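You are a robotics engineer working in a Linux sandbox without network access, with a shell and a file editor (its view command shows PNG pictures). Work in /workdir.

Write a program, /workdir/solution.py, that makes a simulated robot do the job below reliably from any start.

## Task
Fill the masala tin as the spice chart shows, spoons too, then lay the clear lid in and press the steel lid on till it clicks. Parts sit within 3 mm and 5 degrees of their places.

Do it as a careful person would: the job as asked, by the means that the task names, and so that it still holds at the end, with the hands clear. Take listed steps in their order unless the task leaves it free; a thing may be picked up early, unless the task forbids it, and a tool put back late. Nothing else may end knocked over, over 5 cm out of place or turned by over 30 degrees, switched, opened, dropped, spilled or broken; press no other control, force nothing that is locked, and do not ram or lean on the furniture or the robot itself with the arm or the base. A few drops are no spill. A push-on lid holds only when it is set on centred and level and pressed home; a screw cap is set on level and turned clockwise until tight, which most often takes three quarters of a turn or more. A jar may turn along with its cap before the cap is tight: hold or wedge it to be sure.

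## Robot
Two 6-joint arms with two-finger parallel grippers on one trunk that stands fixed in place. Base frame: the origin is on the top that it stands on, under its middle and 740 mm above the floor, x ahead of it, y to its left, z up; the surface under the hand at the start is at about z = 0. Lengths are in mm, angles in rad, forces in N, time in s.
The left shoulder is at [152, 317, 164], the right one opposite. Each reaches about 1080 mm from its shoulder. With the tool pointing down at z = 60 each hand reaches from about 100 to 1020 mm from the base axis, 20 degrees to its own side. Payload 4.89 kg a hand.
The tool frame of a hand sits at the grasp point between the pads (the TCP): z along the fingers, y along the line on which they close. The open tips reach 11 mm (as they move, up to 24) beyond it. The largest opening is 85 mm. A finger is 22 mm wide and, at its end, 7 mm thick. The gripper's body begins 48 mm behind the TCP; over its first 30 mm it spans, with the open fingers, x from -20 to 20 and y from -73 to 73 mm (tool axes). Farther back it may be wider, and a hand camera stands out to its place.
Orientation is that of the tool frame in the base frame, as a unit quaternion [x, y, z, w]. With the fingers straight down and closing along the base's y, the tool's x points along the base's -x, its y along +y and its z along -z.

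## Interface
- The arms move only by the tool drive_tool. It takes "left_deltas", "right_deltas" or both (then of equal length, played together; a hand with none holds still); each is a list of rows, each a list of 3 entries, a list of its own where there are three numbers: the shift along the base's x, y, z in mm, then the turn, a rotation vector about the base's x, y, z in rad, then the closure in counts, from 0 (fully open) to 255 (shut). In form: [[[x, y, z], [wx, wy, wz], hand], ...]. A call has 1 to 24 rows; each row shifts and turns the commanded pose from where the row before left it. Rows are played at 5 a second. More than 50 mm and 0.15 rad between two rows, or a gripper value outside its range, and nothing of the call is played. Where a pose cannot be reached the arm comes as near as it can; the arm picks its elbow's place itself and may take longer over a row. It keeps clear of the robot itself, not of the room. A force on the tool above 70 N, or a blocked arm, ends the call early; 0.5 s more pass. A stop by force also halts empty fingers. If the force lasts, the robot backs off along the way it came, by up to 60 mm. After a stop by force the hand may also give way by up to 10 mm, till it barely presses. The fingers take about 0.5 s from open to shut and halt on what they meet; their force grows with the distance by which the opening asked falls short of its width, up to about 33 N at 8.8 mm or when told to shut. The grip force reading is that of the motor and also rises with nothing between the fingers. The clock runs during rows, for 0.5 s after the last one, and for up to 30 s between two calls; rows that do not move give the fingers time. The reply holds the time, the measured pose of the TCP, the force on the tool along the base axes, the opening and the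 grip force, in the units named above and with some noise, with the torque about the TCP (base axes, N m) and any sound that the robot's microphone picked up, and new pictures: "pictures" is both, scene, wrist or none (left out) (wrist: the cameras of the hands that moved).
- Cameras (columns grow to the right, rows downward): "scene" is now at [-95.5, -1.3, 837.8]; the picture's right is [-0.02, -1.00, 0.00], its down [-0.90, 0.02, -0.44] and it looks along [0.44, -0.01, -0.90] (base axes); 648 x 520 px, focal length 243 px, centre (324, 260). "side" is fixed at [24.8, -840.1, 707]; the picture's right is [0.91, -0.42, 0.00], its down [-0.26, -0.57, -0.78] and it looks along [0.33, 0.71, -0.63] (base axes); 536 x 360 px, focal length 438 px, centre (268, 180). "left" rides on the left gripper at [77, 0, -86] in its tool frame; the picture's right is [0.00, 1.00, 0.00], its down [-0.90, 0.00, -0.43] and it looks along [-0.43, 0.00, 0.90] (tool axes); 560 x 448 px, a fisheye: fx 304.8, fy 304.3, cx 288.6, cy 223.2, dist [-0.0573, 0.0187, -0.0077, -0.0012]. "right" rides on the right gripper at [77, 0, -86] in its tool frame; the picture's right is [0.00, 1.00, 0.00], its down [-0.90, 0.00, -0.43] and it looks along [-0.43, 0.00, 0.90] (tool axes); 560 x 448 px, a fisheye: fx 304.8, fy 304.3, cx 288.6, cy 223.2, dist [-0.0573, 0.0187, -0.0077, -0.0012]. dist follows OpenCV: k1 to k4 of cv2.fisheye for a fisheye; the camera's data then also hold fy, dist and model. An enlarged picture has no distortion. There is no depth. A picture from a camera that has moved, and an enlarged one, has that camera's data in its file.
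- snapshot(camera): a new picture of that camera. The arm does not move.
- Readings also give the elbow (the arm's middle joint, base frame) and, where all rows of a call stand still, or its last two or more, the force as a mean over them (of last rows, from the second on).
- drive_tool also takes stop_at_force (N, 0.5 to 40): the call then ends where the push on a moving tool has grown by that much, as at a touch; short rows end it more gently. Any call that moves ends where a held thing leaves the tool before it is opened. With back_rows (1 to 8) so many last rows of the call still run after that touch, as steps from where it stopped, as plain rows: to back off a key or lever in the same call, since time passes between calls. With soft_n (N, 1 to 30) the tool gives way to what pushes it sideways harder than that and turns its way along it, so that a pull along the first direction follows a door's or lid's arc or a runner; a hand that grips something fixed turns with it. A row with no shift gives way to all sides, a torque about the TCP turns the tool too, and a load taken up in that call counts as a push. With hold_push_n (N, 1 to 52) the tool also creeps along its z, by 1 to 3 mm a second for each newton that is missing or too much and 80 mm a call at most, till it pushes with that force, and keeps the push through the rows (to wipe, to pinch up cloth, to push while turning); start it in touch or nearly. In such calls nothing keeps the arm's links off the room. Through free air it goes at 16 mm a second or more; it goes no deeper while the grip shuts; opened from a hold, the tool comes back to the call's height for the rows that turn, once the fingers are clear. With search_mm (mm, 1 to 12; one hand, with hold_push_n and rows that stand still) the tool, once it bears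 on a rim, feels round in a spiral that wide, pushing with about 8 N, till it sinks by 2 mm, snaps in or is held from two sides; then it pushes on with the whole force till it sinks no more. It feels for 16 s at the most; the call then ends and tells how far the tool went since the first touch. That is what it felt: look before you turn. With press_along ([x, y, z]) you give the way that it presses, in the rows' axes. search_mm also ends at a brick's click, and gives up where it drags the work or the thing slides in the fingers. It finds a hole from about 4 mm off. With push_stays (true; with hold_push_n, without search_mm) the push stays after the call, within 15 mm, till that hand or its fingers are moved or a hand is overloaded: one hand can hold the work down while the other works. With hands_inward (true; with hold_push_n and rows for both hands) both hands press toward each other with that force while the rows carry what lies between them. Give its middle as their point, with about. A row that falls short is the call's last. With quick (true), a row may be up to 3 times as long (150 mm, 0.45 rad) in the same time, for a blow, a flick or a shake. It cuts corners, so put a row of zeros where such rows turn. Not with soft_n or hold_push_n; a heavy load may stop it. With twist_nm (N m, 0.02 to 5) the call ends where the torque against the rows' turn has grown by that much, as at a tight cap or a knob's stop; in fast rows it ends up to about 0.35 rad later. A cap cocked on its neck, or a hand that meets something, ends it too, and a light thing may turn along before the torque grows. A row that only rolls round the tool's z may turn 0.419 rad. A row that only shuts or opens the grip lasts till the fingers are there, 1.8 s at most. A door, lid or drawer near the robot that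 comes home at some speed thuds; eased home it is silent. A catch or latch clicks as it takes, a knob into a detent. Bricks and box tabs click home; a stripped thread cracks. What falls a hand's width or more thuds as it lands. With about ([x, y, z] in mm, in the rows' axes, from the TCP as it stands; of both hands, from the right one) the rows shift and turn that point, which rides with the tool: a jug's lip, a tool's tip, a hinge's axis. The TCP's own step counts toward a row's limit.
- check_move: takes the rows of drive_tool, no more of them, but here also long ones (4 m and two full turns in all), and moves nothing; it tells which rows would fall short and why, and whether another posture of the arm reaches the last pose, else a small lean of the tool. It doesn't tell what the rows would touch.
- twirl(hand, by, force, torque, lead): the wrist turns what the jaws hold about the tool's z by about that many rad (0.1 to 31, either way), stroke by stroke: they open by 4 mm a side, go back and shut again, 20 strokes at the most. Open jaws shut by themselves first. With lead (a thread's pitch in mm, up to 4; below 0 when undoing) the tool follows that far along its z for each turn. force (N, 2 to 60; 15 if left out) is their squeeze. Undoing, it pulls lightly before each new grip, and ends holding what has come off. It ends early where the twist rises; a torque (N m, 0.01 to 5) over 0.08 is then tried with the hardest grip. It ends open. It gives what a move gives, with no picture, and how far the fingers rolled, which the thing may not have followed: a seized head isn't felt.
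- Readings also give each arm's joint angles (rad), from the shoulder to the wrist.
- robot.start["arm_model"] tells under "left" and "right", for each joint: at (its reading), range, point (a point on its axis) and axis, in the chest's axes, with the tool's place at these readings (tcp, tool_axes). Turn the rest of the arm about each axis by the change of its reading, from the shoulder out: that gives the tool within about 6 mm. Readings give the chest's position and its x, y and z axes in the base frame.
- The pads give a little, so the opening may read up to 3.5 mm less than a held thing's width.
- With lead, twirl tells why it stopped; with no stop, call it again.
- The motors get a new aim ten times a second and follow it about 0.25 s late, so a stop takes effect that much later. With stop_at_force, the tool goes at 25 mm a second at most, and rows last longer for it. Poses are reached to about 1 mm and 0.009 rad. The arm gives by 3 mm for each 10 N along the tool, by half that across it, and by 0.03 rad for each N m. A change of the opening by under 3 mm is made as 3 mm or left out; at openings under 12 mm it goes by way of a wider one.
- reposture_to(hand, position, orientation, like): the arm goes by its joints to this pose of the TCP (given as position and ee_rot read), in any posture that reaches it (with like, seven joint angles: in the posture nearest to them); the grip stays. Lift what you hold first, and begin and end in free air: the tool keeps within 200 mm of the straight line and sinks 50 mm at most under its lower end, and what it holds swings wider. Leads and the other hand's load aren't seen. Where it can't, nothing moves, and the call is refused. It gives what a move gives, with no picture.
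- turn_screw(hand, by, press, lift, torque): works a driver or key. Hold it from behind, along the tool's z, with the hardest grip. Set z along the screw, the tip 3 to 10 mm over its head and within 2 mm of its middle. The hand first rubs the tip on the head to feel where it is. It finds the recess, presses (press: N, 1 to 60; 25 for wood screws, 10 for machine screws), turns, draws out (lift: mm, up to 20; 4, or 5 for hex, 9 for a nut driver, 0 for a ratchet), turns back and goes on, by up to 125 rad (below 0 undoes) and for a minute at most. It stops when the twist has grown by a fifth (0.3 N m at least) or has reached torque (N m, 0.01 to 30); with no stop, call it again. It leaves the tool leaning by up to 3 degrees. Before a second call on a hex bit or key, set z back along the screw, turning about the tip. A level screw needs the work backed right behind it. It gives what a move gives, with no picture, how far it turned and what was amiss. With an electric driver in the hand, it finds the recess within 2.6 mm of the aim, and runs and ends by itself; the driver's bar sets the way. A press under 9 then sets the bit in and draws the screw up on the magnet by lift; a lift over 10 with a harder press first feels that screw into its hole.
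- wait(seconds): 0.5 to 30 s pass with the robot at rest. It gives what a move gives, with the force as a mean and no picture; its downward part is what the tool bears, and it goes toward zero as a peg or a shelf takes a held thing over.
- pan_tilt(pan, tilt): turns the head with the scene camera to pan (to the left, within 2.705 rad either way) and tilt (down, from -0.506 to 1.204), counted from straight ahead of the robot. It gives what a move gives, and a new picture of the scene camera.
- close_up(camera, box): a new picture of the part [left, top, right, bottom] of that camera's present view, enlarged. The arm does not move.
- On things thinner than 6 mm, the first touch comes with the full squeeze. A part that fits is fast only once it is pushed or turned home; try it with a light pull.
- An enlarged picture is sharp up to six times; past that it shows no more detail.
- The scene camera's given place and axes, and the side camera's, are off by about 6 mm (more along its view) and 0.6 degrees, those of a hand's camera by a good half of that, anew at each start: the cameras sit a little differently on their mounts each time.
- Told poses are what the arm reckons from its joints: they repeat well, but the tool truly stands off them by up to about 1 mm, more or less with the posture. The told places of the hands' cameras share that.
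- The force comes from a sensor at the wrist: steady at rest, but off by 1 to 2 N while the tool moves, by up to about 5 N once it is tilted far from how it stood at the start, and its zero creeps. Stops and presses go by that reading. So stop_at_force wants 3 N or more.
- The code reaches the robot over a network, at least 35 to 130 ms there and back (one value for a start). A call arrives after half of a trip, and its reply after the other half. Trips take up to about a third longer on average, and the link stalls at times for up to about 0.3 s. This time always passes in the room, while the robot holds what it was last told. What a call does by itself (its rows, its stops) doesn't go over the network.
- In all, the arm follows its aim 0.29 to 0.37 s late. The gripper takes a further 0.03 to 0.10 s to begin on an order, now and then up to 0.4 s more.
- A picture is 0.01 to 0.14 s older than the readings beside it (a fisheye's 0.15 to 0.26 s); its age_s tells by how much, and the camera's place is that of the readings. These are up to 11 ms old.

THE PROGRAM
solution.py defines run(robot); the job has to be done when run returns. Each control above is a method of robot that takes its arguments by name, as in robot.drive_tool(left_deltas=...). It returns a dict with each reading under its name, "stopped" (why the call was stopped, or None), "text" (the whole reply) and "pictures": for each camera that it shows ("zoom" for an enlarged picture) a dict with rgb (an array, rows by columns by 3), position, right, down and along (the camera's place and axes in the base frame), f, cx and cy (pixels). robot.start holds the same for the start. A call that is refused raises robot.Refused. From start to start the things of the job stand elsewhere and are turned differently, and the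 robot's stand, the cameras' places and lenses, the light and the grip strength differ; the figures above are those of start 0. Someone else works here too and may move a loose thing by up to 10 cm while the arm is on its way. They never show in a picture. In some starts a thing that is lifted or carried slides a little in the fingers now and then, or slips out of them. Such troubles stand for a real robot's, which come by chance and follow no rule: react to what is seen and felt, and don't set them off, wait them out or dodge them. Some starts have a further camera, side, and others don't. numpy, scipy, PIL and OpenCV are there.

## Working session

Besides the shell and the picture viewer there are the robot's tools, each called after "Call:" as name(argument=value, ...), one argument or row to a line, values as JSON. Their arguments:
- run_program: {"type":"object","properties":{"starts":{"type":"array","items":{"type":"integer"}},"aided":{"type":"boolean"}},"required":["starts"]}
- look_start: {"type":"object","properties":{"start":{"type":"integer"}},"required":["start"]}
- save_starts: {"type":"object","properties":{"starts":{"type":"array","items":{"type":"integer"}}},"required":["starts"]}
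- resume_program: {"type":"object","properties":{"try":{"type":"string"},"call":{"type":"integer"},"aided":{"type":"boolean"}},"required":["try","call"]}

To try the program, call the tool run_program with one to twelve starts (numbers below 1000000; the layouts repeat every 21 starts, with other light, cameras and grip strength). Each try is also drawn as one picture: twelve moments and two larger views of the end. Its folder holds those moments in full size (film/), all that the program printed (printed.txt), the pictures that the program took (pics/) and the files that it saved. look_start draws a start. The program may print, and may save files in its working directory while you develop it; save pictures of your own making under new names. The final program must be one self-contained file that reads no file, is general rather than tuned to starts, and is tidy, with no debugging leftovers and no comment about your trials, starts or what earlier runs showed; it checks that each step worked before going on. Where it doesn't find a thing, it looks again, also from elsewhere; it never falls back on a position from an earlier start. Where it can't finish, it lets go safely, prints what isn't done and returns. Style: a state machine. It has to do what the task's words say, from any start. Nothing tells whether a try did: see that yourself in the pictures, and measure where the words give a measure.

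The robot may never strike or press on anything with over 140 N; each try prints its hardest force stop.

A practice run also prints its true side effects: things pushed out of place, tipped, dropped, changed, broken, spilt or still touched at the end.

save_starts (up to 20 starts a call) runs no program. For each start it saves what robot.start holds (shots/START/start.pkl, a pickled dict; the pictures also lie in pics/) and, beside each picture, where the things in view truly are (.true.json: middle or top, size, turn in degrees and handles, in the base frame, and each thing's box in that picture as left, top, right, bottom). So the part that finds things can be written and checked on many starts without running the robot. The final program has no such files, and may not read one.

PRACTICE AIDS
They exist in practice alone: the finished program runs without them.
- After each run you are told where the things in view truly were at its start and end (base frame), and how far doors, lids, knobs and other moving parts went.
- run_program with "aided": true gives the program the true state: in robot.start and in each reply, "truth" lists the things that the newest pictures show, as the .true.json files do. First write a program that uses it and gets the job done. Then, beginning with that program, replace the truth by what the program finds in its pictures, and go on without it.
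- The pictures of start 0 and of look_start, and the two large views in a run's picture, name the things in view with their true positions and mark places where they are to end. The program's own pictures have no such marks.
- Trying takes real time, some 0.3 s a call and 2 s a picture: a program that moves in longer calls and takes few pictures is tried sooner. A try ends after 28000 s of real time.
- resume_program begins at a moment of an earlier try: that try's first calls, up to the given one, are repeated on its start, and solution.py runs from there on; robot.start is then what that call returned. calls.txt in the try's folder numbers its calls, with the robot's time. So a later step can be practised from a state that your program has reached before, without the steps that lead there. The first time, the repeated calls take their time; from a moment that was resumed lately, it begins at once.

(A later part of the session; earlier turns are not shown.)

```bash
cd /workdir && cat src/1_geometry.py src/2_world.py src/3_view.py
```

```text
"""Fills a masala tin as its spice chart shows, lays the clear lid in and presses the steel lid on.

Lengths are in mm, angles in rad. A pose is [x, y, z, yaw, pitch]: the fingers always close along a
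level line, and with pitch 0 they point straight down.
"""
import re
from collections import Counter
from contextlib import contextmanager
from copy import copy
from dataclasses import dataclass, field, replace
from enum import Enum, auto
from functools import cached_property
from itertools import product

import cv2
import numpy as np
from scipy import ndimage
from scipy.optimize import least_squares, linear_sum_assignment, minimize
from scipy.signal import fftconvolve
from scipy.spatial.transform import Rotation


class Trouble(Exception):
    """A step did not work."""


# ---------------------------------------------------------------------------------- geometry

UP = np.array([0.0, 0.0, 1.0])


def heading(angle):
    """The level unit vector at this angle from the base's x."""
    return np.stack([np.cos(angle), np.sin(angle), np.zeros_like(angle)], -1)


def bearing(vector):
    return np.arctan2(vector[..., 1], vector[..., 0])


def wrap(angle):
    return (angle + np.pi) % (2 * np.pi) - np.pi


def around(count):
    return np.arange(count) * 2 * np.pi / count


def length(vector):
    return np.sqrt(np.einsum("...i,...i", vector, vector))


def apart(a, b):
    """The level distance between two points."""
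    return np.hypot(a[..., 0] - b[..., 0], a[..., 1] - b[..., 1])


def to_segment(points, start, end):
    along = end - start
    share = np.clip(((points - start) * along).sum(-1) / (along * along).sum(-1), 0, 1)
    return length(points - start - share[..., None] * along)


def turned(vector, angle):
    """The vector turned about the vertical."""
    return vector[0] * heading(angle) + vector[1] * heading(angle + np.pi / 2) + vector[2] * UP


def tool_axes(poses):
    """The tool's x, y and z as the columns of a matrix."""
    ahead, pitch = heading(poses[..., 3]), poses[..., 4, None]
    x = np.sin(pitch) * UP - np.cos(pitch) * ahead
    z = -np.cos(pitch) * UP - np.sin(pitch) * ahead
    return np.stack([x, np.cross(z, x), z], -1)


def shifted(poses, shift):
    moved = np.array(poses, float)
    moved[..., :3] += shift
    return moved


def backed_off(poses, distance):
    return shifted(poses, -np.asarray(distance)[..., None] * tool_axes(poses)[..., 2])


def steps_along(path, step, turn):
    """Poses along a chain of poses, without its first, at most a step and a turn apart."""
    poses = []
    for a, b in zip(path, path[1:]):
        count = int(max(length(b[:3] - a[:3]) / step, length(b[3:] - a[3:]) / turn)) + 1
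        poses.append(np.linspace(a, b, count + 1)[1:])
    return np.concatenate(poses)


# ---------------------------------------------------------------------------------- the robot's body

SIDES = {"left": 1, "right": -1}
SHOULDERS = {hand: np.array([60.0, 420 * side, 164]) for hand, side in SIDES.items()}
WIDE_OPEN = 85.0
FINGER_HALF_WIDTH = 11.0
FINGER_OUTLINE = (  # height over the tip, distance from the pad's face, half width
    [(height, out, FINGER_HALF_WIDTH) for height in (0, 12, 24, 37) for out in (0, 7)]
    + [(height, 13.4, 7) for height in (7, 17, 28, 39)] + [(44, 22, 12), (51, 32, 14)])
UPPER_ARM, FOREARM, WRIST_OFFSET, WRIST_LINK, WRIST_TO_TCP = 425, 392, 134, 100, 242
MAST = [(np.array(a, float), np.array(b, float), radius) for a, b, radius in (
    ([-10, 0, 0], [-165, 0, 620], 32), ([0, 0, -20], [0, 0, 15], 60), ([-100, 0, 95], [55, 0, 95], 22))]


def tip_reach(opening):
    """How far the fingertips stand beyond the TCP."""
    return np.interp(opening, [0, 20, 40, 58, 70, WIDE_OPEN], [24, 24, 22.5, 19.4, 16.2, 11])


def finger_points(opening):
    """Points on the fingers' surfaces, in the tool frame."""
    return np.array([[x * half_width, side * (opening / 2 + out), tip_reach(opening) - height]
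                     for x, side, (height, out, half_width) in product((-1, 0, 1), (-1, 1), FINGER_OUTLINE)])


def hand_spheres(opening):
    """Spheres round the gripper's links, body and camera: rows of centre (tool frame) and radius."""
    links = [[0, side * y, z, 18] for side in (-1, 1) for y, z in (
        (19 + opening / 2, -38), (35 + 0.3 * opening, -55), (50 + opening / 10, -75))]
    return np.array(links + [[0, 0, -z, 40] for z in (88, 112, 136, 160)] + [[72, 0, -95, 26]], float)


class Skeleton:
    """One arm's links for a batch of poses, with the elbow up."""

    def __init__(self, hand, poses):
        poses = np.atleast_2d(poses)
        self.tcp, self.axes = poses[:, :3], tool_axes(poses)
        side, pointing = SIDES[hand], self.axes[..., 2]
        shoulder = np.tile(SHOULDERS[hand], (len(poses), 1))
        wrist = self.tcp - WRIST_TO_TCP * pointing
        radius, towards = apart(wrist, shoulder), bearing(wrist - shoulder)
        self.pan = towards + side * np.arcsin(np.minimum(1, WRIST_OFFSET / radius))
        ahead, leftward = heading(self.pan), heading(self.pan + np.pi / 2)
        offset = -side * leftward
        link = np.cross(pointing, leftward)
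        link /= length(link)[:, None]
        bend = wrist - WRIST_LINK * link
        out, rise = ((bend - shoulder) * ahead).sum(1), bend[:, 2] - shoulder[:, 2]
        span = np.hypot(out, rise)
        cosine = (UPPER_ARM ** 2 + span ** 2 - FOREARM ** 2) / (2 * UPPER_ARM * span)
        lift = (np.arctan2(rise, out) + np.arccos(np.clip(cosine, -1, 1)))[:, None]
        elbow = shoulder + UPPER_ARM * (np.cos(lift) * ahead + np.sin(lift) * UP)
        twist = np.abs(self.pan - poses[:, 3])
        self.in_reach = ((radius > WRIST_OFFSET + 30) & (span < UPPER_ARM + FOREARM - 25)
                         & (np.abs(towards) < 2.4) & ((np.pi - twist) * np.cos(poses[:, 4]) > 0.15))
        self.links = {
            "base": (shoulder - 200 * UP, shoulder + 20 * UP, 65),
            "housing": (shoulder + 38 * offset, shoulder + 158 * offset, 62),
            "upper arm": (shoulder + 138 * offset, elbow + 138 * offset, 58),
            "elbow": (elbow + 158 * offset, elbow, 62),
            "forearm": (elbow, bend - 127 * offset, 48),
            "wrist 1": (bend - 147 * offset, bend - 7 * offset, 42),
            "wrist 2": (bend - 15 * link, bend + 110 * link, 42),
            "wrist 3": (wrist - 20 * pointing, wrist + 70 * pointing, 42)}

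    def from_tool(self, points):
        return self.tcp[:, None] + points @ self.axes.transpose(0, 2, 1)

    def spheres(self, *names):
        """Centres and radii of spheres strung along these links."""
        centres = [np.linspace(*self.links[name][:2], 5, axis=1) for name in names]
        return np.concatenate(centres, 1), np.repeat([self.links[name][2] for name in names], 5)

    def capsules(self, opening):
        """The whole arm at its first pose, as rows of start, end and radius."""
        y, tip = opening / 2 + 7, tip_reach(opening) - 6
        parts = [([0, 0, -88], [0, 0, -170], 42), ([30, 0, -110], [72, 0, -95], 26)]
        for side in (-1, 1):
            parts += [([0, side * y, tip], [0, side * y, -30], 14),
                      ([0, side * (y + 8), -38], [0, side * 50, -80], 22),
                      ([0, side * y, -38], [0, 0, -75], 22)]
        hand = [(*self.from_tool(np.array([a, b], float))[0], radius) for a, b, radius in parts]
        return [(a[0], b[0], radius) for a, b, radius in self.links.values()] + hand


# ---------------------------------------------------------------------------------- the things

@dataclass(frozen=True)
class Kind:
    """A round part: its solid as rings (inner radius, outer radius, top) and its rim (radius, height)."""
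    name: str
    rings: tuple
    rim: tuple

    @property
    def radius(self):
        return max(ring[1] for ring in self.rings)

    @property
    def height(self):
        return max(ring[2] for ring in self.rings)


TIN_FLOOR, SPICE_TOP, RING_RADIUS = 4.0, 24.0, 60.5
BOWL_OFFSET, HANDLE_HALF_WIDTH = 11.0, 4.0
TIN = Kind("tin", ((92, 95, 66), (0, 95, TIN_FLOOR)), (94.3, 66))
CUP = Kind("cup", ((25.5, 29, 40), (0, 29, SPICE_TOP)), (28.6, 40))
SPOON = Kind("spoon", ((0, 21, 10),), (10, 10))
CLEAR_LID = Kind("clear lid", ((0, 90.5, 3), (0, 9, 18)), (91, 4))
STEEL_LID = Kind("steel lid", ((0, 99, 16), (0, 15, 36)), (94.7, 14.8))
COUNTS = {STEEL_LID: 1, TIN: 1, CLEAR_LID: 1, CUP: 7, SPOON: 2}
SEATS = {(TIN, CUP): TIN_FLOOR, (TIN, SPOON): TIN_FLOOR, (CUP, SPOON): SPICE_TOP,  # how high a part sits in another
         (TIN, CLEAR_LID): TIN_FLOOR + CUP.height, (TIN, STEEL_LID): 54.0}


def play(host, kind):
    """How far off the middle of a host a part can be and still count as in it."""
    return max(host.radius - kind.radius, 0) + 12


@dataclass(eq=False)
class Thing:
    """A part, the middle of its underside and, for a spoon, where its handle points."""
    kind: Kind
    place: np.ndarray
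    yaw: float = 0.0
    spice: str = ""
    colours: list = field(default_factory=list)  # of its spice against the table, one for each sighting

    def __str__(self):
        return f"{self.spice} {self.kind.name}".strip()

    def distance(self, points):
        radius, height = apart(points, self.place), points[..., 2] - self.place[2]
        nearest = np.inf
        for inner, outer, top in self.kind.rings:
            beside = np.maximum(inner - radius, radius - outer) if inner else radius - outer
            above = height - top
            outside = np.hypot(np.maximum(beside, 0), np.maximum(above, 0))
            nearest = np.minimum(nearest, outside + np.minimum(np.maximum(beside, above), 0))
        return nearest

    def contour(self):
        """Points along the edge that shows best from above, and their level outward normals."""
        radius, height = self.kind.rim
        normals = heading(around(int(40 + radius)))
        if self.kind is not SPOON:
            return self.place + radius * normals + height * UP, normals
        bowl = heading(np.linspace(0.7, 2 * np.pi - 0.7, 24))
        sides = [[along, side * HANDLE_HALF_WIDTH, 0, 0, side, 0] for along in range(1, 20, 2) for side in (-1, 1)]
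        end = [[SPOON.radius, across, 0, 1, 0, 0] for across in (-2, 0, 2)]
        points, normals = np.hsplit(np.vstack([np.hstack([radius * bowl - [BOWL_OFFSET, 0, 0], bowl]), sides, end]), 2)
        turn = Rotation.from_rotvec(self.yaw * UP)
        return self.place + turn.apply(points) + height * UP, turn.apply(normals)

    def circle(self, radius, height):
        return self.place + radius * heading(around(24)) + height * UP

    def outline(self):
        """Points round the part's widest ring."""
        _, radius, top = self.kind.rings[0]
        ring = self.place + radius * heading(around(int(10 + radius / 4)))
        return np.concatenate([ring, ring + top * UP])


@dataclass(eq=False)
class Board:
    """A sheet on a stand that leans back: the middle of its lower edge, and the way its back points."""
    HEIGHT, DEPTH, LEAN = 268.0, 193.0, 0.49
    width: float
    foot: np.ndarray
    yaw: float

    def point(self, right, up):
        """The place on the sheet so far to the right of its middle and so far up from its lower edge."""
        slope = np.sin(self.LEAN) * heading(self.yaw) + np.cos(self.LEAN) * UP
        return self.foot + np.multiply.outer(right, heading(self.yaw - np.pi / 2)) + np.multiply.outer(up, slope)

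    def corners(self, margin=0.0):
        right, top = self.width / 2 + margin, self.HEIGHT / np.cos(self.LEAN) + margin
        return self.point(np.array([-right, right, right, -right]), np.array([-margin, -margin, top, top]))

    def outline(self):
        return np.concatenate([self.corners(10), self.corners(10)[:2] + self.DEPTH * heading(self.yaw)])

    def distance(self, points):
        deep, right = (points - self.foot) @ heading(self.yaw), (points - self.foot) @ heading(self.yaw - np.pi / 2)
        before = points[..., 2] * np.sin(self.LEAN) - deep * np.cos(self.LEAN)
        beside = np.abs(right) - self.width / 2
        facing = np.maximum.reduce([before, -deep, deep - self.DEPTH, points[..., 2] - self.HEIGHT])
        return np.hypot(np.maximum(beside, 0), np.maximum(facing, 0)) + np.minimum(np.maximum(beside, facing), 0)


@dataclass(eq=False)
class Table:
    """The table's top: the way it faces, and its near right and far left corners along its own axes."""
    WALL_GAP = 90.0
    yaw: float
    low: np.ndarray
    high: np.ndarray

    def own(self, points):
        return points @ heading(self.yaw + np.array([0, np.pi / 2])).T

    def inset(self, points):
        own = self.own(points)
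        return np.minimum(own - self.low, self.high - own).min(-1)

    def reach_under(self, boards):
        """Widens the top to where boards that hide it stand."""
        self.high = np.max([self.high] + [self.own(board.corners()).max(0) for board in boards], 0)

    def distance(self, points):
        """To the walls that stand beyond its far and left edges."""
        return (self.high + self.WALL_GAP - self.own(points)).min(-1)


class World:
    """What the robot knows of its surroundings."""

    def __init__(self):
        self.table, self.boards, self.things, self.arms = None, [], [], []

    def all(self, kind):
        return [thing for thing in self.things if thing.kind is kind]

    def loose(self):
        """The things that stand on the table itself."""
        return [thing for thing in self.things if thing.place[2] == 0]

    @contextmanager
    def changed(self, removed, added=()):
        """The world for a while with some things taken out and others put in."""
        things, self.things = self.things, [thing for thing in self.things if thing not in removed] + list(added)
        try:
            yield
        finally:
            self.things = things

    def support(self, kind, place):
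        """The height of what a part of this kind stands on at a place."""
        return max([0.0] + [host.place[2] + SEATS[host.kind, kind] for host in self.things
                            if (host.kind, kind) in SEATS and apart(place, host.place) < play(host.kind, kind)])

    def room(self, points, skip=()):
        """How far points are from the walls, the boards and the things."""
        gaps = [self.table.distance(points)] + [board.distance(points) - 8 for board in self.boards]
        return np.min(gaps + [thing.distance(points) for thing in self.things if thing not in skip], 0)

    def margins(self, arm, poses, opening, load=None, skip=()):
        """For each pose, the room left to the surroundings and the room left to the robot itself.

        load holds points of a carried thing in the tool frame.
        """
        body = Skeleton(arm.hand, poses)
        count = len(body.tcp)
        solid = finger_points(opening) if load is None else np.concatenate([finger_points(opening), load])
        spheres = hand_spheres(opening)
        solid, hand = body.from_tool(solid), body.from_tool(spheres[:, :3])
        wrist, wrist_radii = body.spheres("wrist 1", "wrist 2", "wrist 3")
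        upper, upper_radii = body.spheres("upper arm", "elbow", "forearm")
        front, front_radii = np.concatenate([hand, wrist], 1), np.r_[spheres[:, 3], wrist_radii]
        whole, whole_radii = np.concatenate([front, upper], 1), np.r_[front_radii, upper_radii]

        room = [self.room(solid, skip), self.room(front, skip) - front_radii,
                self.room(upper, self.things) - upper_radii, front[..., 2] - front_radii + 8]
        own = [np.where(body.in_reach, np.inf, -100.0).reshape(count, 1)]
        for name in ("base", "housing", "upper arm"):
            start, end, radius = body.links[name]
            own.append(to_segment(solid, start[:, None], end[:, None]) - radius - 22)
            own.append(to_segment(front, start[:, None], end[:, None]) - front_radii - radius - 32)
        for start, end, radius in MAST:
            own.append(to_segment(solid, start, end) - radius)
            own.append(to_segment(whole, start, end) - whole_radii - radius)
        for other in self.arms:
            if other is not arm:
                for start, end, radius in other.at_rest[:10]:
                    own.append(to_segment(whole, start, end) - whole_radii - radius - 35)
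                own.append(to_segment(solid, *other.at_rest[0][:2]) - 90)
        return np.concatenate(room, 1).min(1), np.concatenate(own, 1).min(1)


# ---------------------------------------------------------------------------------- pictures

class View:
    """A picture with its camera, and a mask of what the robot itself does not hide.

    slack is how far the camera's height may be off.
    """

    def __init__(self, picture, capsules, slack=0.0):
        self.picture, self.capsules, self.slack = picture, capsules, slack
        self.position = np.array(picture["position"], float)
        self.axes = np.column_stack([picture[name] for name in ("right", "down", "along")])
        self.log = np.log(picture["rgb"].astype(np.float32) + 8)
        rows, columns = np.indices(self.log.shape[:2])
        self.free = (np.hypot(columns - picture["cx"], rows - picture["cy"])
                     < picture["f"] * (0.93 if "dist" in picture else 2)).astype(np.uint8)
        for start, end, radius in capsules:
            self._mask(start, end, radius + 4)

    def _mask(self, start, end, radius):
        ring = heading(around(16))
        for centre in np.linspace(start, end, int(3 * length(end - start) / radius) + 2):
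            sight, distance = centre - self.position, length(centre - self.position)
            if distance > radius + 5:
                across = np.linalg.svd(sight[None])[2][1:]
                self._hide(centre + radius / np.sqrt(1 - (radius / distance) ** 2) * ring[:, :2] @ across)

    def _hide(self, outline):
        pixels = self.project(outline)
        pixels = pixels[np.abs(pixels).max(1) < 9000]
        if len(pixels) > 2:
            cv2.fillConvexPoly(self.free, cv2.convexHull(pixels.astype(np.int32)), 0)

    def corrected(self, axes, error):
        """The same picture with its camera shifted and turned by an error that is given in these axes."""
        turn = Rotation.from_rotvec(axes @ error[3:])
        directions = dict(zip(("right", "down", "along"), turn.apply(self.axes.T)))
        return View({**self.picture, **directions, "position": self.position + axes @ error[:3]}, self.capsules)

    def without(self, things):
        """The same view with what these things hide masked out."""
        view = copy(self)
        view.free = self.free.copy()
        for thing in things:
            view._hide(thing.outline())
        return view

    def project(self, points):
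        """Columns and rows of points; those that the lens cannot see land far outside."""
        lens, local = self.picture, (points - self.position) @ self.axes
        off_axis = np.hypot(local[..., 0], local[..., 1]) + 1e-9
        angle = np.arctan2(off_axis, local[..., 2])
        if "dist" in lens:
            spread = angle * np.polyval([*lens["dist"][::-1], 1], angle ** 2)
        else:
            spread = np.tan(angle)
        pixels = local[..., :2] * (spread / off_axis)[..., None] * [lens["f"], lens.get("fy", lens["f"])]
        return np.where(angle[..., None] < 1.3, pixels + [lens["cx"] - 0.5, lens["cy"] - 0.5], -1e4)

    def sample(self, points):
        """Log colours at a grid of points, and which of the points are in plain view."""
        pixels = self.project(points).astype(np.float32)
        colours = cv2.remap(self.log, pixels, None, cv2.INTER_LINEAR, borderMode=cv2.BORDER_REPLICATE)
        return colours, cv2.remap(self.free, pixels, None, cv2.INTER_NEAREST) > 0

    def sees(self, points):
        return self.sample(points[None])[1][0]

    def grain(self, point):
        """The size of a pixel at this point."""
        return length(point - self.position) / self.picture["f"]

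    def colour(self, points):
        """The middling colour of those points that are in view, against the table's."""
        colours, seen = self.sample(points[None])
        return np.median(colours[seen], 0) - self.table_colour if seen.mean() > 0.25 else np.full(3, np.nan)

    @cached_property
    def table_colour(self):
        """The commonest colour of the surface before the robot."""
        colours, seen = self.sample(grid([0, -650], [550, 650], 10))
        colours = colours[seen]
        if len(colours) < 20:
            raise Trouble("the table is out of sight")
        colour = np.median(colours, 0)
        for width in (0.15, 0.08):
            offsets = length(tint(colours - colour))
            colour = np.median(colours[offsets <= max(width, np.percentile(offsets, 20))], 0)
        return colour


def grid(low, high, pitch, height=0.0):
    """Points over a level rectangle; x runs along the first index."""
    x, y = (np.arange(low[axis], high[axis], pitch) for axis in (0, 1))
    return np.stack(np.broadcast_arrays(x[:, None], y[None], height), -1).astype(float)


def tint(colours):
    """Log colours without their brightness."""
    return colours - colours.mean(-1, keepdims=True)


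def best_run(sums):
    """The start and the end of the stretch with the greatest total."""
    totals = np.r_[0, np.cumsum(sums)]
    end = np.argmax(totals - np.minimum.accumulate(totals))
    return np.argmin(totals[:end + 1]), end


def find_table(views):
    """The rectangle that holds the most of the table's colour and the least of other colours."""
    pitch, half = 8, 1400
    points = grid([-half, -half], [half + 1, half + 1], pitch)
    evidence, counts = np.zeros((2, *points.shape[:2]), np.float32)
    for view in views:
        colours, seen = view.sample(points)
        offset = cv2.GaussianBlur(colours, None, 0.7) - view.table_colour
        seen &= offset.min(-1) < 0.4
        evidence += seen * np.clip(2 - length(tint(offset)) / 0.02, -1, 1)
        counts += seen
    evidence = evidence / np.maximum(counts, 1) - 0.01
    fits = []
    for yaw in np.arange(-45, 45, 0.5):
        aligned = cv2.warpAffine(evidence, cv2.getRotationMatrix2D((half / pitch,) * 2, -yaw, 1), evidence.shape)
        across = (half - 400) // pitch, (half + 400) // pitch
        for _ in range(2):
            along = best_run(aligned[:, slice(*across)].sum(1))
            across = best_run(aligned[slice(*along)].sum(0))
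        low, high = (np.array([along, across]).T - 0.5) * pitch - half
        fits.append((aligned[slice(*along), slice(*across)].sum(), Table(np.radians(yaw), low, high)))
    table = max(fits, key=lambda fit: fit[0])[1]
    if (table.high - table.low).min() < 400:
        raise Trouble("the table is out of sight")
    return table
```

```bash
cd /workdir && cat src/4a_vision.py src/4b_chart.py src/5_arm.py
```

```text
# ---------------------------------------------------------------------------------- finding and measuring parts

EDGE_STEP = 0.05  # the change of log colour over a pixel that makes half an edge
CUP_INNER_EDGE = (1.6, 1.5)  # how far inside and under the outer one it runs
SEARCH_GRAIN = 1.3  # the largest size of a pixel at which small parts are looked for


def edge_field(view, points):
    """Over a grid: how clear an edge there is, with twice the angle of its normal as a phase; and what is seen."""
    colours, seen = view.sample(points)
    colours = cv2.GaussianBlur(colours, None, 0.6)
    slopes = sum(unit * np.gradient(colours, axis=axis) for axis, unit in enumerate((1, 1j)))
    slopes *= np.clip(view.grain(points) / length(points[1, 0] - points[0, 0]), 1, 2.5)[..., None]
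    edges = (slopes ** 2).mean(-1) / ((np.abs(slopes) ** 2).mean(-1) + EDGE_STEP ** 2)
    return ndimage.gaussian_filter((edges * seen).astype(np.complex64), 0.8), seen


def match(view, thing, reach, pitch):
    """Slides a part's contour about its place; returns the places, how well it fits at each, and at which yaw."""
    half, span = int(thing.kind.radius / pitch) + 2, int(reach / pitch)
    points = thing.place + pitch * grid([-half - span] * 2, [half + span + 1] * 2, 1) + thing.kind.rim[1] * UP
    edges, seen = edge_field(view, points)
    scores, yaws = [], thing.yaw + around(36 if thing.kind is SPOON else 1)
    for yaw in yaws:
        contour, normals = replace(thing, place=np.zeros(3), yaw=yaw).contour()
        cells = tuple(np.round(half - contour[:, :2] / pitch).astype(int).T)
        kernel = np.zeros((2 * half + 1,) * 2, np.complex64)
        np.add.at(kernel, cells, np.exp(-2j * bearing(normals)) / len(contour))
        visible = fftconvolve(seen.astype(np.float32), np.abs(kernel), "valid")
        scores.append(fftconvolve(edges, kernel, "valid").real / np.maximum(visible, 0.4))
    places = points[half:-half, half:-half] - thing.kind.rim[1] * UP
    return places, np.max(scores, 0), yaws[np.argmax(scores, 0)]


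def edge_clearness(colours, spacing):
    """From 0 to 1, how clear an edge there is along rows of colours that have so many samples to a pixel."""
    slopes = length(ndimage.gaussian_filter1d(colours, spacing / 2, axis=1, order=1)) * spacing / np.sqrt(3)
    return ndimage.gaussian_filter1d(slopes / (slopes + EDGE_STEP), spacing / 3, axis=1)


def trace(view, thing):
    """Where the edge lies along each normal of a part's contour: points, normals, offsets, and clearness.

    Both edges of a cup's thin rim count together; of the edges of other rims, the outer one is taken.
    """
    points, normals = thing.contour()
    edges, outward = (((0, 0), CUP_INNER_EDGE), 0) if thing.kind is CUP else (((0, 0),), 0.35)
    grain = float(np.median(view.grain(points)))
    reach, step = max(2.0, 2.5 * grain), grain / 3
    offsets = np.arange(-reach - 3 * grain, reach + 3 * grain, step)
    along, clearness = np.cross(UP, normals)[:, None] * max(grain, 0.6), 0
    for inward, lower in edges:
        rays = points[:, None] + normals[:, None] * (offsets[:, None] - inward) - lower * UP
        colours = np.mean([view.sample(rays + side * along)[0] for side in (-1, 0, 1)], 0)
        clearness += edge_clearness(colours, grain / step) / len(edges)
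    crests = (clearness == ndimage.maximum_filter1d(clearness, 3, axis=1)) & (np.abs(offsets) < reach)
    peaks = np.argmax((crests * clearness * (1 + outward * offsets / reach))[:, 1:-1], 1) + 1
    rows, seen = np.arange(len(peaks)), view.sample(rays)[1].all(1)
    before, at, after = (clearness[rows, peaks + shift] for shift in (-1, 0, 1))
    found = offsets[peaks] + step * np.clip((after - before) / (4 * at - 2 * before - 2 * after + 1e-9), -0.5, 0.5)
    weights = np.clip(4 * at - 1.2, 0, 1) * crests[rows, peaks]
    return points[seen], normals[seen], found[seen], weights[seen]


def refine(view, thing):
    """Fits a part to the edges near its contour; returns it and the share of its contour that they bear out."""
    thing, share, loose = replace(thing), 0.0, view.slack > 0
    for _ in range(3):
        points, normals, offsets, weights = trace(view, thing)
        seen = len(points) / len(thing.contour()[0])
        if seen < 0.1:
            return thing, 0.0
        sight = points - view.position
        rise, turn = -(normals * sight).sum(1) / sight[:, 2], np.cross(points - thing.place, normals)[:, 2] / 20
        effects = np.column_stack([normals[:, :2], rise * loose, turn, np.full(len(points), not loose)])
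        stiffness = np.diag([0.05, 0.05, 0.05, 0.05, 0.04 * len(points) / seen])
        tolerance, change = max(0.6, 0.9 * float(np.median(view.grain(points)))), np.zeros(5)
        for widen in (3, 2, 1.5, 1.5):
            trust = weights / (1 + ((offsets - effects @ change) / (widen * tolerance)) ** 2) ** 2
            change = np.linalg.solve(effects.T * trust @ effects + stiffness, effects.T * trust @ offsets)
        thing.place, thing.yaw = thing.place + change[:3], thing.yaw + change[3] / 20
        share = (weights * (np.abs(offsets - effects @ change) < 1.5 * tolerance)).mean() * min(1, seen / 0.25)
    return thing, share


def measure(view, thing, reach=7, least_score=0.3):
    """The part as this view shows it, if it is within reach of where it should be."""
    fits = []
    for height in np.linspace(-view.slack, view.slack, 2 * int(view.slack / 2) + 1):
        raised = replace(thing, place=thing.place + height * UP)
        places, scores, yaws = match(view, raised, reach, 1.0)
        best = np.unravel_index(np.argmax(scores - 0.03 * length(places - thing.place) / reach), scores.shape)
        fits.append((scores[best], replace(thing, place=places[best], yaw=yaws[best])))
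    score, found = max(fits, key=lambda fit: fit[0])
    found, share = refine(view, found)
    found.share, found.score = share, score
    return found if score > least_score and share > 0.45 else None


def measure_held(view, thing):
    """The same for a part in the fingers; of a spoon, only the two ends show between the pads."""
    if thing.kind is not SPOON:
        return measure(view, thing, 13)
    step, ahead = 0.2, heading(thing.yaw)
    along, slides = np.arange(-36, 36, step), np.arange(-12, 12, step)
    line = thing.place + SPOON.height * UP + along[:, None] * ahead
    colours = view.sample(line + np.linspace(-2, 2, 7)[:, None, None] * np.cross(UP, ahead))[0].mean(0)
    clearness = edge_clearness(colours[None], view.grain(thing.place) / step)[0]
    scores = sum(np.interp(slides + end, along, clearness) for end in (-SPOON.radius, SPOON.radius)) / 2
    best = np.argmax(scores - 0.015 * np.abs(slides))
    DBG.append((slides[best], scores[best]))
    return replace(thing, place=thing.place + slides[best] * ahead) if scores[best] > 0.35 else None


def is_bare(colour):
    """Whether a colour, taken against the table's, is that of the table in light or shade."""
    return length(tint(colour)) < 0.06 and colour.mean() < 0.3


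def spice_colour(view, cup):
    return view.colour(cup.circle(11, (SPICE_TOP + CUP.height) / 2))


def looks_right(view, thing):
    """Whether the colours within a part's contour are those of its kind."""
    kind, loose = thing.kind, thing.place[2] == 0
    if kind is CUP:
        return not is_bare(spice_colour(view, thing))
    if kind is SPOON:
        ahead = heading(thing.yaw)
        body = [view.colour(thing.circle(5, 8) - BOWL_OFFSET * ahead), view.colour(thing.circle(2, 10) + 11 * ahead)]
        steel = all(length(tint(colour)) < 0.35 and not is_bare(colour) for colour in body)
        return steel and (is_bare(view.colour(thing.circle(25, 0))) or not loose)
    disc = view.colour(thing.circle(55, kind.rim[1]))
    if kind is CLEAR_LID:
        return not loose or length(tint(disc)) < 0.1 and not is_bare(view.colour(thing.circle(6, kind.height)))
    knob = view.colour(thing.circle(6, kind.rim[1] + STEEL_LID.height - STEEL_LID.rim[1]))
    darker = (disc - knob).mean()
    return not is_bare(disc) and (darker > 0.5 if kind is STEEL_LID else darker < 0.5)


def well_seen(view, thing):
    near = view.grain(thing.place) < (SEARCH_GRAIN if thing.kind is not TIN else 5)
    return near and view.sees(thing.contour()[0]).mean() > (0.85 if thing.kind is SPOON else 0.55)


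def spot(view, world, kind, centre, reach, inside=False):
    """Yields parts of a kind near a centre that the world does not hold yet; inside: also those that lie in others."""
    areas = [(view.without(world.loose() + world.boards), centre, reach)]
    areas += [(view, host.place + SEATS[host.kind, kind] * UP, play(host.kind, kind)) for host in world.things
              if inside and (host.kind, kind) in SEATS and apart(host.place, centre) < reach + host.kind.radius]
    for shown, middle, reach in areas:
        places, scores, yaws = match(shown, Thing(kind, middle), reach, np.clip(kind.radius / 15, 1.4, 3))
        peaks = (scores == ndimage.maximum_filter(scores, 9)) & (scores > 0.35) & (world.table.inset(places) > -20)
        for index in np.argsort(-scores[peaks])[:20]:
            thing = Thing(kind, places[peaks][index], yaws[peaks][index])
            known = any(apart(other.place, thing.place) < 1.8 * kind.rim[0] for other in world.all(kind))
            if known or world.support(kind, thing.place) > middle[2] or not well_seen(shown, thing):
                continue
            found = measure(shown, thing, 4, least_score=0.52 if kind is CUP else 0.42)
            if found:
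                found.place[2] = middle[2]
                DBG.append((found, scores[peaks][index], looks_right(shown, found)))
                if looks_right(shown, found):
                    yield found


def locate(view, world, thing, carried=()):
    """The part where it should be, or else nearby, where it may have been moved with what it carries."""
    with world.changed([thing, *carried]):
        return measure(view, thing) or next(spot(view, world, thing.kind, thing.place, 140), None)


def take_stock(view, world, kinds, handled=()):
    """Measures the loose parts of these kinds again and adds missing ones; returns those gone from their place.

    Kinds that have been handled are also looked for inside other parts.
    """
    gone = []
    for kind in kinds:
        count = COUNTS[kind]
        for thing in world.all(kind):
            shown = view.without([other for other in world.loose() + world.boards if other is not thing])
            if thing.place[2] == 0 and kind is not TIN and well_seen(shown, thing):
                found = measure(shown, thing)
                if found:
                    thing.place, thing.yaw = found.place, found.yaw
                    thing.colours += [spice_colour(shown, thing)] if kind is CUP else []
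                elif not looks_right(shown, thing):
                    gone.append(thing)
        if len(world.all(kind)) < count:
            reach = 420 if kind is not TIN else 700
            for found in spot(view, world, kind, view.position * [1, 1, 0], reach, kind in handled):
                found.colours = [spice_colour(view, found)] if kind is CUP else []
                world.things.append(found)
                if len(world.all(kind)) == count:
                    break
    return gone


def name_cups(world):
    cups = world.all(CUP)
    for cup, spice in zip(cups, name_spices([np.nanmedian(cup.colours, 0) for cup in cups])):
        cup.spice = spice


def fit_camera(sightings):
    """How a hand's camera is shifted and turned on its mount, and how far the views then still disagree.

    A sighting is a view, the tool's axes at the time, and the tin as that view shows it.
    """
    rays = []
    for view, axes, tin in sightings:
        points, normals, offsets, weights = trace(view, tin)
        rays.append((view.position, axes, (points + normals * offsets[:, None] - view.position) @ axes, weights))

    def misfits(unknowns):
        shift, turn, middle = np.split(unknowns, [3, 6])
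        rows = []
        for position, axes, sight, weights in rays:
            camera, sight = position + axes @ shift, Rotation.from_rotvec(turn).apply(sight) @ axes.T
            points = camera + sight * (TIN.rim[1] - camera[2]) / sight[:, 2:]
            rows.append((apart(points, middle) - TIN.rim[0]) * weights)
        return rows

    fit = least_squares(lambda unknowns: np.concatenate([*misfits(unknowns), unknowns[:3] / 4, unknowns[3:6] / 0.005]),
                        np.r_[np.zeros(6), sightings[0][2].place[:2]], loss="soft_l1", f_scale=0.5, x_scale="jac")
    return fit.x[:6], max(np.median(np.abs(row)) for row in misfits(fit.x))


# ---------------------------------------------------------------------------------- reading the chart

CHART_WIDTH, LEAFLET_WIDTH = 300.0, 420.0
CHART_MIDDLE, CHART_RING, CHART_DISC = 139.5, 84.0, 38.0
SPICE_COLOURS = {
    "salt": (180, 182, 182), "chilli": (141, 43, 34), "coriander": (154, 136, 91), "mustard": (38, 33, 34),
    "turmeric": (167, 130, 24), "cumin": (92, 66, 44), "cardamom": (96, 122, 59)}


def name_spices(colours):
    """The spice for each of seven log colours, judged against each other."""
    known, colours = np.log(np.array(list(SPICE_COLOURS.values())) + 8), np.array(colours)
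    offsets = (colours - colours.mean(0))[:, None] - (known - known.mean(0))
    costs = length(tint(offsets)) ** 2 + 0.5 * offsets.mean(-1) ** 2
    return [list(SPICE_COLOURS)[index] for index in linear_sum_assignment(costs)[1]]


def sheet_fit(view, width, feet, yaw, inset):
    """For each foot, how much whiter all four edges of a sheet that stands there are inside than outside."""
    sheet = Board(width, np.zeros(3), yaw)
    whiteness, seen = [], True
    for margin in (-inset, inset):
        corners = sheet.corners(margin)
        border = np.linspace(corners, np.roll(corners, 1, 0), 10)[1:-1].reshape(-1, 3)
        colours, plain = view.sample(feet[:, None] + border)
        whiteness.append(colours.min(-1))
        seen &= plain
    edges = (np.tanh((whiteness[0] - whiteness[1]) / 0.4) * seen).reshape(len(feet), -1, 4).mean(1)
    return (edges.mean(1) + edges.min(1)) / 2


def fit_board(views, board, rise=0):
    """The board lined up closely with its sheet's edges; rise makes up for a camera that is not calibrated."""
    for step in (7, 5, 3, 2, 1):
        feet = board.foot + step * np.array(list(product(range(-2, 3), range(-2, 3), range(-rise, rise + 1))))
        yaws = board.yaw + step * np.linspace(-0.007, 0.007, 5)
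        scores = np.array([sum(sheet_fit(view, board.width, feet, yaw, step + 1) for view in views) for yaw in yaws])
        turn, index = np.unravel_index(np.argmax(scores), scores.shape)
        board = Board(board.width, feet[index], yaws[turn])
    return board


def find_boards(view, table):
    """The spice chart and the leaflet, or nothing if either is not in view."""
    feet, boards = turned(grid([250, -700], [750, 700], 9).reshape(-1, 3).T[..., None], table.yaw), []
    for width in (LEAFLET_WIDTH, CHART_WIDTH):
        yaws = table.yaw + np.radians(np.arange(-16, 17, 4))
        scores = np.array([sheet_fit(view, width, feet, yaw, 10) for yaw in yaws])
        turn, index = np.unravel_index(np.argmax(scores), scores.shape)
        if scores[turn, index] < 0.3:
            return []
        boards.append(fit_board([view], Board(width, feet[index], yaws[turn])))
        boards[-1].score = scores[turn, index]
        feet = feet[apart(feet, boards[0].foot) > CHART_WIDTH]
    return boards[::-1]


def read_chart(view, chart):
    """The spice in each slot and the slots with a spoon; slot 0 is the middle, then clockwise from the top."""
    chart, colours, icons = fit_board([view], chart, rise=2), [], []
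    disc = grid([-1, -1], [1, 1], 0.05).reshape(-1, 3)
    disc = disc[length(disc) < 0.8]
    icon = (np.abs(disc[:, 0]) < 0.5) & (np.abs(disc[:, 1] + 0.55) < 0.15)
    for middle in [np.zeros(3), *(CHART_RING * heading(np.pi / 2 - around(6)))]:
        right, up, _ = (middle + CHART_DISC * disc).T
        samples, seen = view.sample(chart.point(right, CHART_MIDDLE + up)[None])
        if not seen.all():
            return None
        colours.append(np.median(samples[0], 0))
        icons.append((length(samples[0, icon] - colours[-1]) > 0.4).mean())
    with_spoon = np.flatnonzero(np.array(icons) > 0.2).tolist()
    DBG.append((colours, icons, chart))
    return (name_spices(colours), with_spoon) if len(with_spoon) == COUNTS[SPOON] else None
DBG=[]


# ---------------------------------------------------------------------------------- moving

POSE_WEIGHTS = np.array([1, 1, 1, 90, 200])  # mm that a rad of yaw or of pitch counts for


def effort(a, b):
    return length((a - b) * POSE_WEIGHTS)


def plan_path(free, start, goal, low, high, random):
    """A chain of poses from start to goal that passes free(): straight, over the top, or by two growing trees."""

    def clear_part(*path):
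        poses = steps_along(path, 10, 0.07)
        blocked = np.flatnonzero(~free(poses))
        return poses[:blocked[0]] if len(blocked) else poses, not len(blocked)

    def shortened(path):
        path = [path[0], *steps_along(path, 60, 0.5)]
        kept = [0]
        while kept[-1] < len(path) - 1:
            ahead = range(len(path) - 1, kept[-1] + 1, -1)
            kept.append(next((i for i in ahead if clear_part(path[kept[-1]], path[i])[1]), kept[-1] + 1))
        return [path[i] for i in kept]

    if clear_part(start, goal)[1]:
        return [start, goal]
    for height in np.linspace(min(start[2], goal[2]), high[2], 6)[1:]:
        path = [start, *(shifted(end, max(0, height - end[2]) * UP) for end in (start, goal)), goal]
        if clear_part(*path)[1]:
            return shortened(path)
    trees = [[[start]], [[goal]]]
    for attempt in range(500):
        aim, branches = random.uniform(low, high), {}
        for side in (attempt % 2, 1 - attempt % 2):
            branch = min(trees[side], key=lambda branch: effort(branch[-1], aim))
            poses, arrived = clear_part(branch[-1], aim)
            if not arrived and len(poses) < 4:
                break
            aim = aim if arrived else poses[len(poses) * 2 // 3]
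            branches[side] = branch + [aim]
            trees[side].append(branches[side])
            if arrived and len(branches) == 2:
                return shortened(branches[0] + branches[1][-2::-1])
    return None


class Rig:
    """The link to the robot, with its latest readings."""

    def __init__(self, robot):
        self.robot, self.readings = robot, dict(robot.start)
        self.world = World()
        self.world.arms = [Arm(self, hand) for hand in SIDES]
        self.random = np.random.default_rng(0)
        self.heard_click = False

    def call(self, control, **arguments):
        try:
            reply = getattr(self.robot, control)(**arguments)
        except self.robot.Refused as refusal:
            raise Trouble(f"{control} was refused: {refusal}") from refusal
        if isinstance(reply, dict):
            self.readings.update(reply)
            self.heard_click |= bool(re.search(r"heard:.*(click|snap)", reply["text"]))
        return reply

    def view(self, picture, arm=None):
        """A View of a picture taken just now; arm is the one that the camera rides on."""
        capsules = MAST + [capsule for each in self.world.arms for capsule in each.capsules()]
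        view = View(picture, capsules, slack=12 if arm else 0)
        return view if arm is None or arm.camera_error is None else view.corrected(arm.axes, arm.camera_error)


class Arm:
    """One arm with its gripper and camera."""

    def __init__(self, rig, hand):
        self.rig, self.hand = rig, hand
        self.closure = 0
        self.camera_error = None
        self.rest, self.at_rest = self.pose, self.capsules()
        self.take_aim(self.pose)

    def reading(self, name):
        return np.array(self.rig.readings[f"{self.hand}_{name}"], float)

    @property
    def position(self):
        return self.reading("position")

    @property
    def axes(self):
        return Rotation.from_quat(self.reading("ee_rot")).as_matrix()

    @property
    def opening(self):
        return float(self.reading("grip_width"))

    @property
    def pose(self):
        axes = self.axes
        angles = np.arctan2(-axes[0, 1], axes[1, 1]), np.arctan2(axes[2, 0], -axes[2, 2])
        return self.unwound(np.r_[self.position, angles][None])[0]

    def unwound(self, poses):
        """The same poses with their yaw on the turn that the wrist has to take."""
        poses, pan = poses.copy(), Skeleton(self.hand, poses).pan
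        poses[:, 3] = pan + wrap(poses[:, 3] - pan)
        return poses

    def capsules(self):
        return Skeleton(self.hand, self.pose).capsules(self.opening)

    def look(self):
        return self.rig.view(self.rig.call("snapshot", camera=self.hand)["pictures"][self.hand], self)

    def rows(self, poses):
        shifts = np.diff(np.vstack([self.aim, poses[:, :3]]), axis=0)
        turns = Rotation.from_matrix(np.concatenate([self.aim_axes[None], tool_axes(poses)]))
        turns = (turns[1:] * turns[:-1].inv()).as_rotvec()
        return [[shift.tolist(), turn.tolist(), self.closure] for shift, turn in zip(shifts, turns)]

    def still(self, count):
        return [[[0, 0, 0], [0, 0, 0], self.closure]] * count

    def drive(self, rows, **options):
        return self.rig.call("drive_tool", **{f"{self.hand}_deltas": rows}, **options)

    def take_aim(self, pose):
        """Notes the pose that the arm is told to hold, which the next rows start from.

        The arm stands up to half of its finest step off that pose; what is beyond that is drift.
        """
        miss, slip = self.position - pose[:3], Rotation.from_matrix(self.axes @ tool_axes(pose).T).as_rotvec()
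        self.aim = self.position - 0.75 * np.clip(miss, -0.55, 0.55)
        self.aim_axes = Rotation.from_rotvec(-0.75 * np.clip(slip, -0.005, 0.005)).as_matrix() @ self.axes

    def play(self, rows, **options):
        """Plays rows and comes to rest; tells whether a touch ended them."""
        rows = rows + self.still(1)
        for first in range(0, len(rows), 24):
            stop = self.drive(rows[first:first + 24], **options)["stopped"]
            if stop:
                self.take_aim(self.pose)
                if "as much as was asked" in stop:
                    return True
                raise Trouble(stop)
        return False

    def move(self, *poses, step=40, **options):
        """Goes straight from pose to pose; tells whether a touch ended the move."""
        touched = self.play(self.rows(steps_along([self.pose, *poses], step, 0.125)), **options)
        self.take_aim(self.pose if touched else poses[-1])
        return touched

    def trim(self, pose):
        """Comes as near to a pose, on the level, as the arm's finest step allows."""
        for _ in range(2):
            miss = pose[:2] - self.position[:2]
            if np.abs(miss).max() > 0.65:
                self.play([[[*miss, 0], [0, 0, 0], self.closure]])
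                self.take_aim(self.pose)

    def lift(self, height, step, **options):
        """Goes straight up, or down, and leaves the rest of the pose just as it is; tells of a touch."""
        count = int(abs(height) / step) + 1
        touched = self.play([[[0, 0, height / count], [0, 0, 0], self.closure]] * count, **options)
        self.take_aim(self.pose)
        return touched

    def set_opening(self, opening):
        self.closure = int(np.clip(round(255 * (1 - opening / WIDE_OPEN)), 0, 255))
        self.drive(self.still(1))

    def allows(self, path):
        """Whether the robot itself finds a chain of poses in reach."""
        step = max(25, sum(effort(a, b) for a, b in zip(path, path[1:])) / max(1, 23 - len(path)))
        rows = self.rows(steps_along(path, step, step / POSE_WEIGHTS[3]))
        return "every row is in reach" in self.rig.call("check_move", **{f"{self.hand}_deltas": rows[:24]})["text"]

    def route(self, goal, load=None, skip=(), then=(), also=None, opening=None):
        """A path to the goal that keeps clear of everything, from whose end the poses in then can be reached.

        also may give a further margin that the poses have to keep.
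        """
        ends = np.array([self.pose, goal])

        def margins(poses):
            room, own = self.rig.world.margins(self, poses, opening or self.opening, load, skip)
            return room if also is None else np.minimum(room, also(poses)), own

        end_room, end_own = margins(ends)
        carrying = load is not None
        low = np.r_[ends[:, :2].min(0) - 220, ends[:, 2].min(), ends[:, 3].min() - 1, ends[:, 4].min()]
        high = np.r_[ends[:, :2].max(0) + 220, ends[:, 2].max() + (70 if carrying else 220),
                     ends[:, 3].max() + 1, ends[:, 4].max()]
        for wanted_own in (0, 12, 25):
            def free(poses):
                room, own = margins(poses)
                away = effort(poses[:, None], ends)
                return ((room >= np.minimum(14 if carrying else 25, (end_room - 1.5 + 0.15 * away).min(1)))
                        & (own >= np.minimum(wanted_own, (end_own - 1.5 + 0.05 * away).min(1))))

            path = plan_path(free, *ends, low, high, self.rig.random)
            if path is None:
                break
            if self.allows([*path, *then]):
                return path
        return None

    def follow(self, path, step=40):
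        self.move(*path[1:], step=step)
        if effort(self.pose, path[-1]) > 12:
            raise Trouble(f"the {self.hand} arm fell short of its aim")

    def travel(self, goal, **options):
        path = self.route(goal, **options)
        if path is None:
            raise Trouble(f"the {self.hand} arm has no clear way")
        self.follow(path)

    def choose_rest(self):
        """Moves high up and off to its own side, where it waits while the other arm works."""
        angles = SIDES[self.hand] * np.arange(-0.5, 1.0, 0.1)
        places = SHOULDERS[self.hand] + 320 * heading(angles) + 240 * UP
        poses = np.column_stack([places, angles, np.zeros_like(angles)])
        room, own = self.rig.world.margins(self, poses, WIDE_OPEN)
        self.rest = poses[np.argmax(np.minimum(room, 50) + np.minimum(own, 10) - 40 * np.abs(angles - angles[6]))]
        self.move(shifted(self.pose, (self.rest[2] - self.pose[2]) * UP))
        self.park()
        self.at_rest = self.capsules()

    def park(self):
        if effort(self.pose, self.rest) > 15:
            self.travel(self.rest)
```

```bash
cd /workdir && cat src/6_grasp.py
```

```text
# ---------------------------------------------------------------------------------- choosing grips

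RELEASE = 4.0  # how much wider than a part the fingers open to leave it in the tin
LEANS = np.radians([0, 15, -15, 27, -27, 38, -38, 48, 57])


@dataclass(frozen=True)
class Grip:
    """A way to take a part.

    The pads close from opening to width, reaching depth under the height top but staying over floor. Their
    middle is off the part's by ahead and aside (the tool's own level axes) and by along (a spoon's handle).
    They are told to close to shut; from a light grip they open without springing wide.
    """
    width: float
    opening: float
    top: float
    depth: float
    floor: float = 0.0
    ahead: float = 0.0
    aside: float = 0.0
    along: float = 0.0
    shut: float = 0.0

    def poses(self, arm, thing, pitch=0.0, yaws=None):
        if yaws is None:
            yaws = thing.yaw + around(2) if self is BY_HANDLE else around(120)
        lean, reach = abs(np.sin(pitch)), tip_reach(self.width)
        corner = max(self.floor + 2, self.top - self.depth - 14 * lean)
        offset = [self.ahead + (reach - FINGER_HALF_WIDTH) * np.sin(pitch), self.aside,
                  corner + FINGER_HALF_WIDTH * lean + reach * np.cos(pitch)]
        places = thing.place + self.along * heading(thing.yaw) + turned(offset, yaws)
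        return arm.unwound(np.column_stack([places, yaws, np.full_like(yaws, pitch)]))

    def hover(self, poses, gap=12):
        """Back along the tool from these poses, to where the fingertips are over the part."""
        pitch = poses[..., 4]
        return backed_off(poses, (self.depth + 14 * np.abs(np.sin(pitch)) + gap) / np.cos(pitch))

    def holds(self, arm):
        fits = 5 < arm.opening < 45 if self is BY_BOWL else -3.5 < arm.opening - self.width < 2.5
        return fits and arm.reading("gripper_force") > 6


BY_SIDES = Grip(58, WIDE_OPEN, 40, 15)
BY_WALL = Grip(5.5, 26, 40, 13, floor=SPICE_TOP, aside=27)
BY_HANDLE = Grip(8, 30, 10, 5.5, along=9.5, shut=5.5)
BY_BOWL = Grip(20, 66, 10, 8, along=-BOWL_OFFSET)
GRIPS_TO_PLACE = {
    CUP: (BY_SIDES, BY_WALL),
    SPOON: (BY_HANDLE,),
    CLEAR_LID: (Grip(19, 54, 18, 12, floor=3),),
    STEEL_LID: (Grip(29, 64, 36, 17, floor=16),)}
GRIPS_TO_SHIFT = {**GRIPS_TO_PLACE, CUP: (BY_SIDES, BY_WALL), SPOON: (BY_HANDLE, BY_BOWL)}


@dataclass(eq=False)
class Hold:
    """A part in a hand: where it is from the TCP, and how it is turned, both with the tool's yaw taken out."""
    arm: Arm
    thing: Thing
    grip: Grip
    offset: np.ndarray
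    turn: float
    pitch: float

    @classmethod
    def at(cls, arm, thing, grip, pose):
        return cls(arm, thing, grip, turned(thing.place - pose[:3], -pose[3]), thing.yaw - pose[3], pose[4])

    def carried(self, pose):
        """The part as it is when the hand has this pose."""
        return replace(self.thing, place=pose[:3] + turned(self.offset, pose[3]), yaw=pose[3] + self.turn)

    def poses(self, place, yaws):
        """The hand's poses that bring the part to a place."""
        places = place - turned(self.offset, yaws)
        return self.arm.unwound(np.column_stack([places, yaws, np.full_like(yaws, self.pitch)]))

    def load(self):
        pose = np.array([0, 0, 0, 0, self.pitch])
        return self.carried(pose).outline() @ tool_axes(pose)


@dataclass(eq=False)
class Pick:
    """How to take a part up; direct if it can go to its place from there."""
    arm: Arm
    thing: Thing
    grip: Grip
    pose: np.ndarray
    opening: float
    score: float
    direct: bool = False

    @property
    def roomy(self):
        return self.opening >= self.grip.width + 12

    def count_like(self, others):
        return sum(other.arm is self.arm and effort(other.pose, self.pose) < 35 for other in others)


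def rate(world, arm, stations, opening, thing, least_room, enough_room, load=None):
    """Scores for pose candidates that each pass through several stations; -inf for those that do not fit."""
    room, own = world.margins(arm, np.concatenate(stations), opening, load, skip=[thing])
    room, own = (margin.reshape(len(stations), -1).min(0) for margin in (room, own))
    wrist_turn = np.abs(Skeleton(arm.hand, stations[0]).pan - stations[0][:, 3])
    score = 20 * np.minimum(room / enough_room, 1) + 0.25 * np.minimum(own, 30) - 0.6 * wrist_turn
    return np.where((room >= least_room) & (own >= 0), score, -np.inf)


def rate_picks(world, arm, thing, grip, pitch):
    """Poses to take a part, their scores, and the widest opening with which any of them fits."""
    poses = grip.poses(arm, thing, pitch)
    hover = grip.hover(poses)
    stations = [poses, (poses + hover) / 2, hover, shifted(poses, 14 * UP)]
    for opening, least_room in ((grip.opening, 5), (grip.width + 12, 2), (grip.width + 6, 0), (grip.width + RELEASE, -1)):
        scores = rate(world, arm, stations, opening, thing, least_room, 20)
        if np.isfinite(scores).any():
            break
    scores -= 0.4 * (grip.opening - opening) + 12 * abs(pitch)
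    if grip is BY_BOWL:
        scores -= 8 + 10 * np.abs(np.sin(2 * (poses[:, 3] - thing.yaw)))
    return poses, scores, opening


def over_tin(poses, target):
    """The poses raised so that a part bound for the target is clear above the tin."""
    return shifted(poses, (TIN.height + 12 - target.place[2]) * UP)


def rate_puts(world, arm, poses, thing, grip, target, least_room):
    stations = [poses, shifted(poses, 8 * UP), over_tin(poses, target)]
    return rate(world, arm, stations, grip.width + RELEASE, thing, least_room, 4)


class Placing:
    """The ways in which the arms could put a part in its place."""

    def __init__(self, world, thing, target):
        self.world, self.thing = world, thing
        grips = GRIPS_TO_PLACE[thing.kind]
        for least_room, self.grip in product((1.2, 0.0, -2.0), grips):
            self.scores = {arm: rate_puts(world, arm, self.grip.poses(arm, target), thing, self.grip, target, least_room)
                           for arm in world.arms}
            if any(np.isfinite(scores).any() for scores in self.scores.values()):
                return
        raise Trouble(f"there is no room for the fingers at the place of the {thing}")

    def picks(self, thing):
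        """Picks that lead straight to the place, with the part where thing says."""
        for arm, puts in self.scores.items():
            if np.isfinite(puts).any():
                poses, scores, opening = rate_picks(self.world, arm, thing, self.grip, 0.0)
                scores = scores + (puts if self.grip is BY_HANDLE else puts.max())
                scores -= 0.02 * apart(poses, SHOULDERS[arm.hand])
                yield from (Pick(arm, thing, self.grip, pose, opening, score, True)
                            for pose, score in zip(poses, scores) if np.isfinite(score))


def shifting_picks(world, thing):
    """Picks, leaning if need be, that do to move a part somewhere handier."""
    for arm, grip, pitch in product(world.arms, GRIPS_TO_SHIFT[thing.kind], LEANS):
        if grip is not BY_WALL or pitch == 0:
            poses, scores, opening = rate_picks(world, arm, thing, grip, pitch)
            yield from (Pick(arm, thing, grip, pose, opening, score)
                        for pose, score in zip(poses, scores) if np.isfinite(score))


def varied(picks, count):
    """The best picks that differ clearly from each other."""
    chosen = []
    for pick in sorted(picks, key=lambda pick: -pick.score):
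        if len(chosen) < count and not pick.count_like(chosen):
            chosen.append(pick)
    return chosen


def spots_aside(world, hold, placing):
    """Poses that set a held part down on a free spot from which it can go straight to its place, best first."""
    thing, arm = hold.thing, hold.arm
    spots = grid([60, -650], [620, 650], 20).reshape(-1, 3)
    gaps = np.min([world.room(spots + 2 * UP, [thing]), world.table.inset(spots), length(spots) - 90]
                  + [apart(spots, shoulder) - 140 for shoulder in SHOULDERS.values()], 0) - thing.kind.radius
    costs = apart(spots, thing.place) + 0.5 * apart(spots, world.all(TIN)[0].place) - 6 * np.minimum(gaps, 55)
    tried = []
    for index in np.argsort(costs):
        spot = spots[index]
        if gaps[index] < 14 or any(apart(spot, other) < 35 for other in tried):
            continue
        tried.append(spot)
        poses = hold.poses(spot, around(36))
        scores = rate(world, arm, [poses, hold.grip.hover(poses), shifted(poses, 20 * UP)],
                      hold.grip.opening, thing, 8, 20) - 2 * np.abs(poses[:, 3] - arm.pose[3])
        if np.isfinite(scores).any():
            pose = poses[np.argmax(scores)]
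            moved = hold.carried(pose)
            with world.changed([thing], [moved]):
                handy = any(pick.opening == pick.grip.opening for pick in placing.picks(moved))
            if handy:
                yield pose
```

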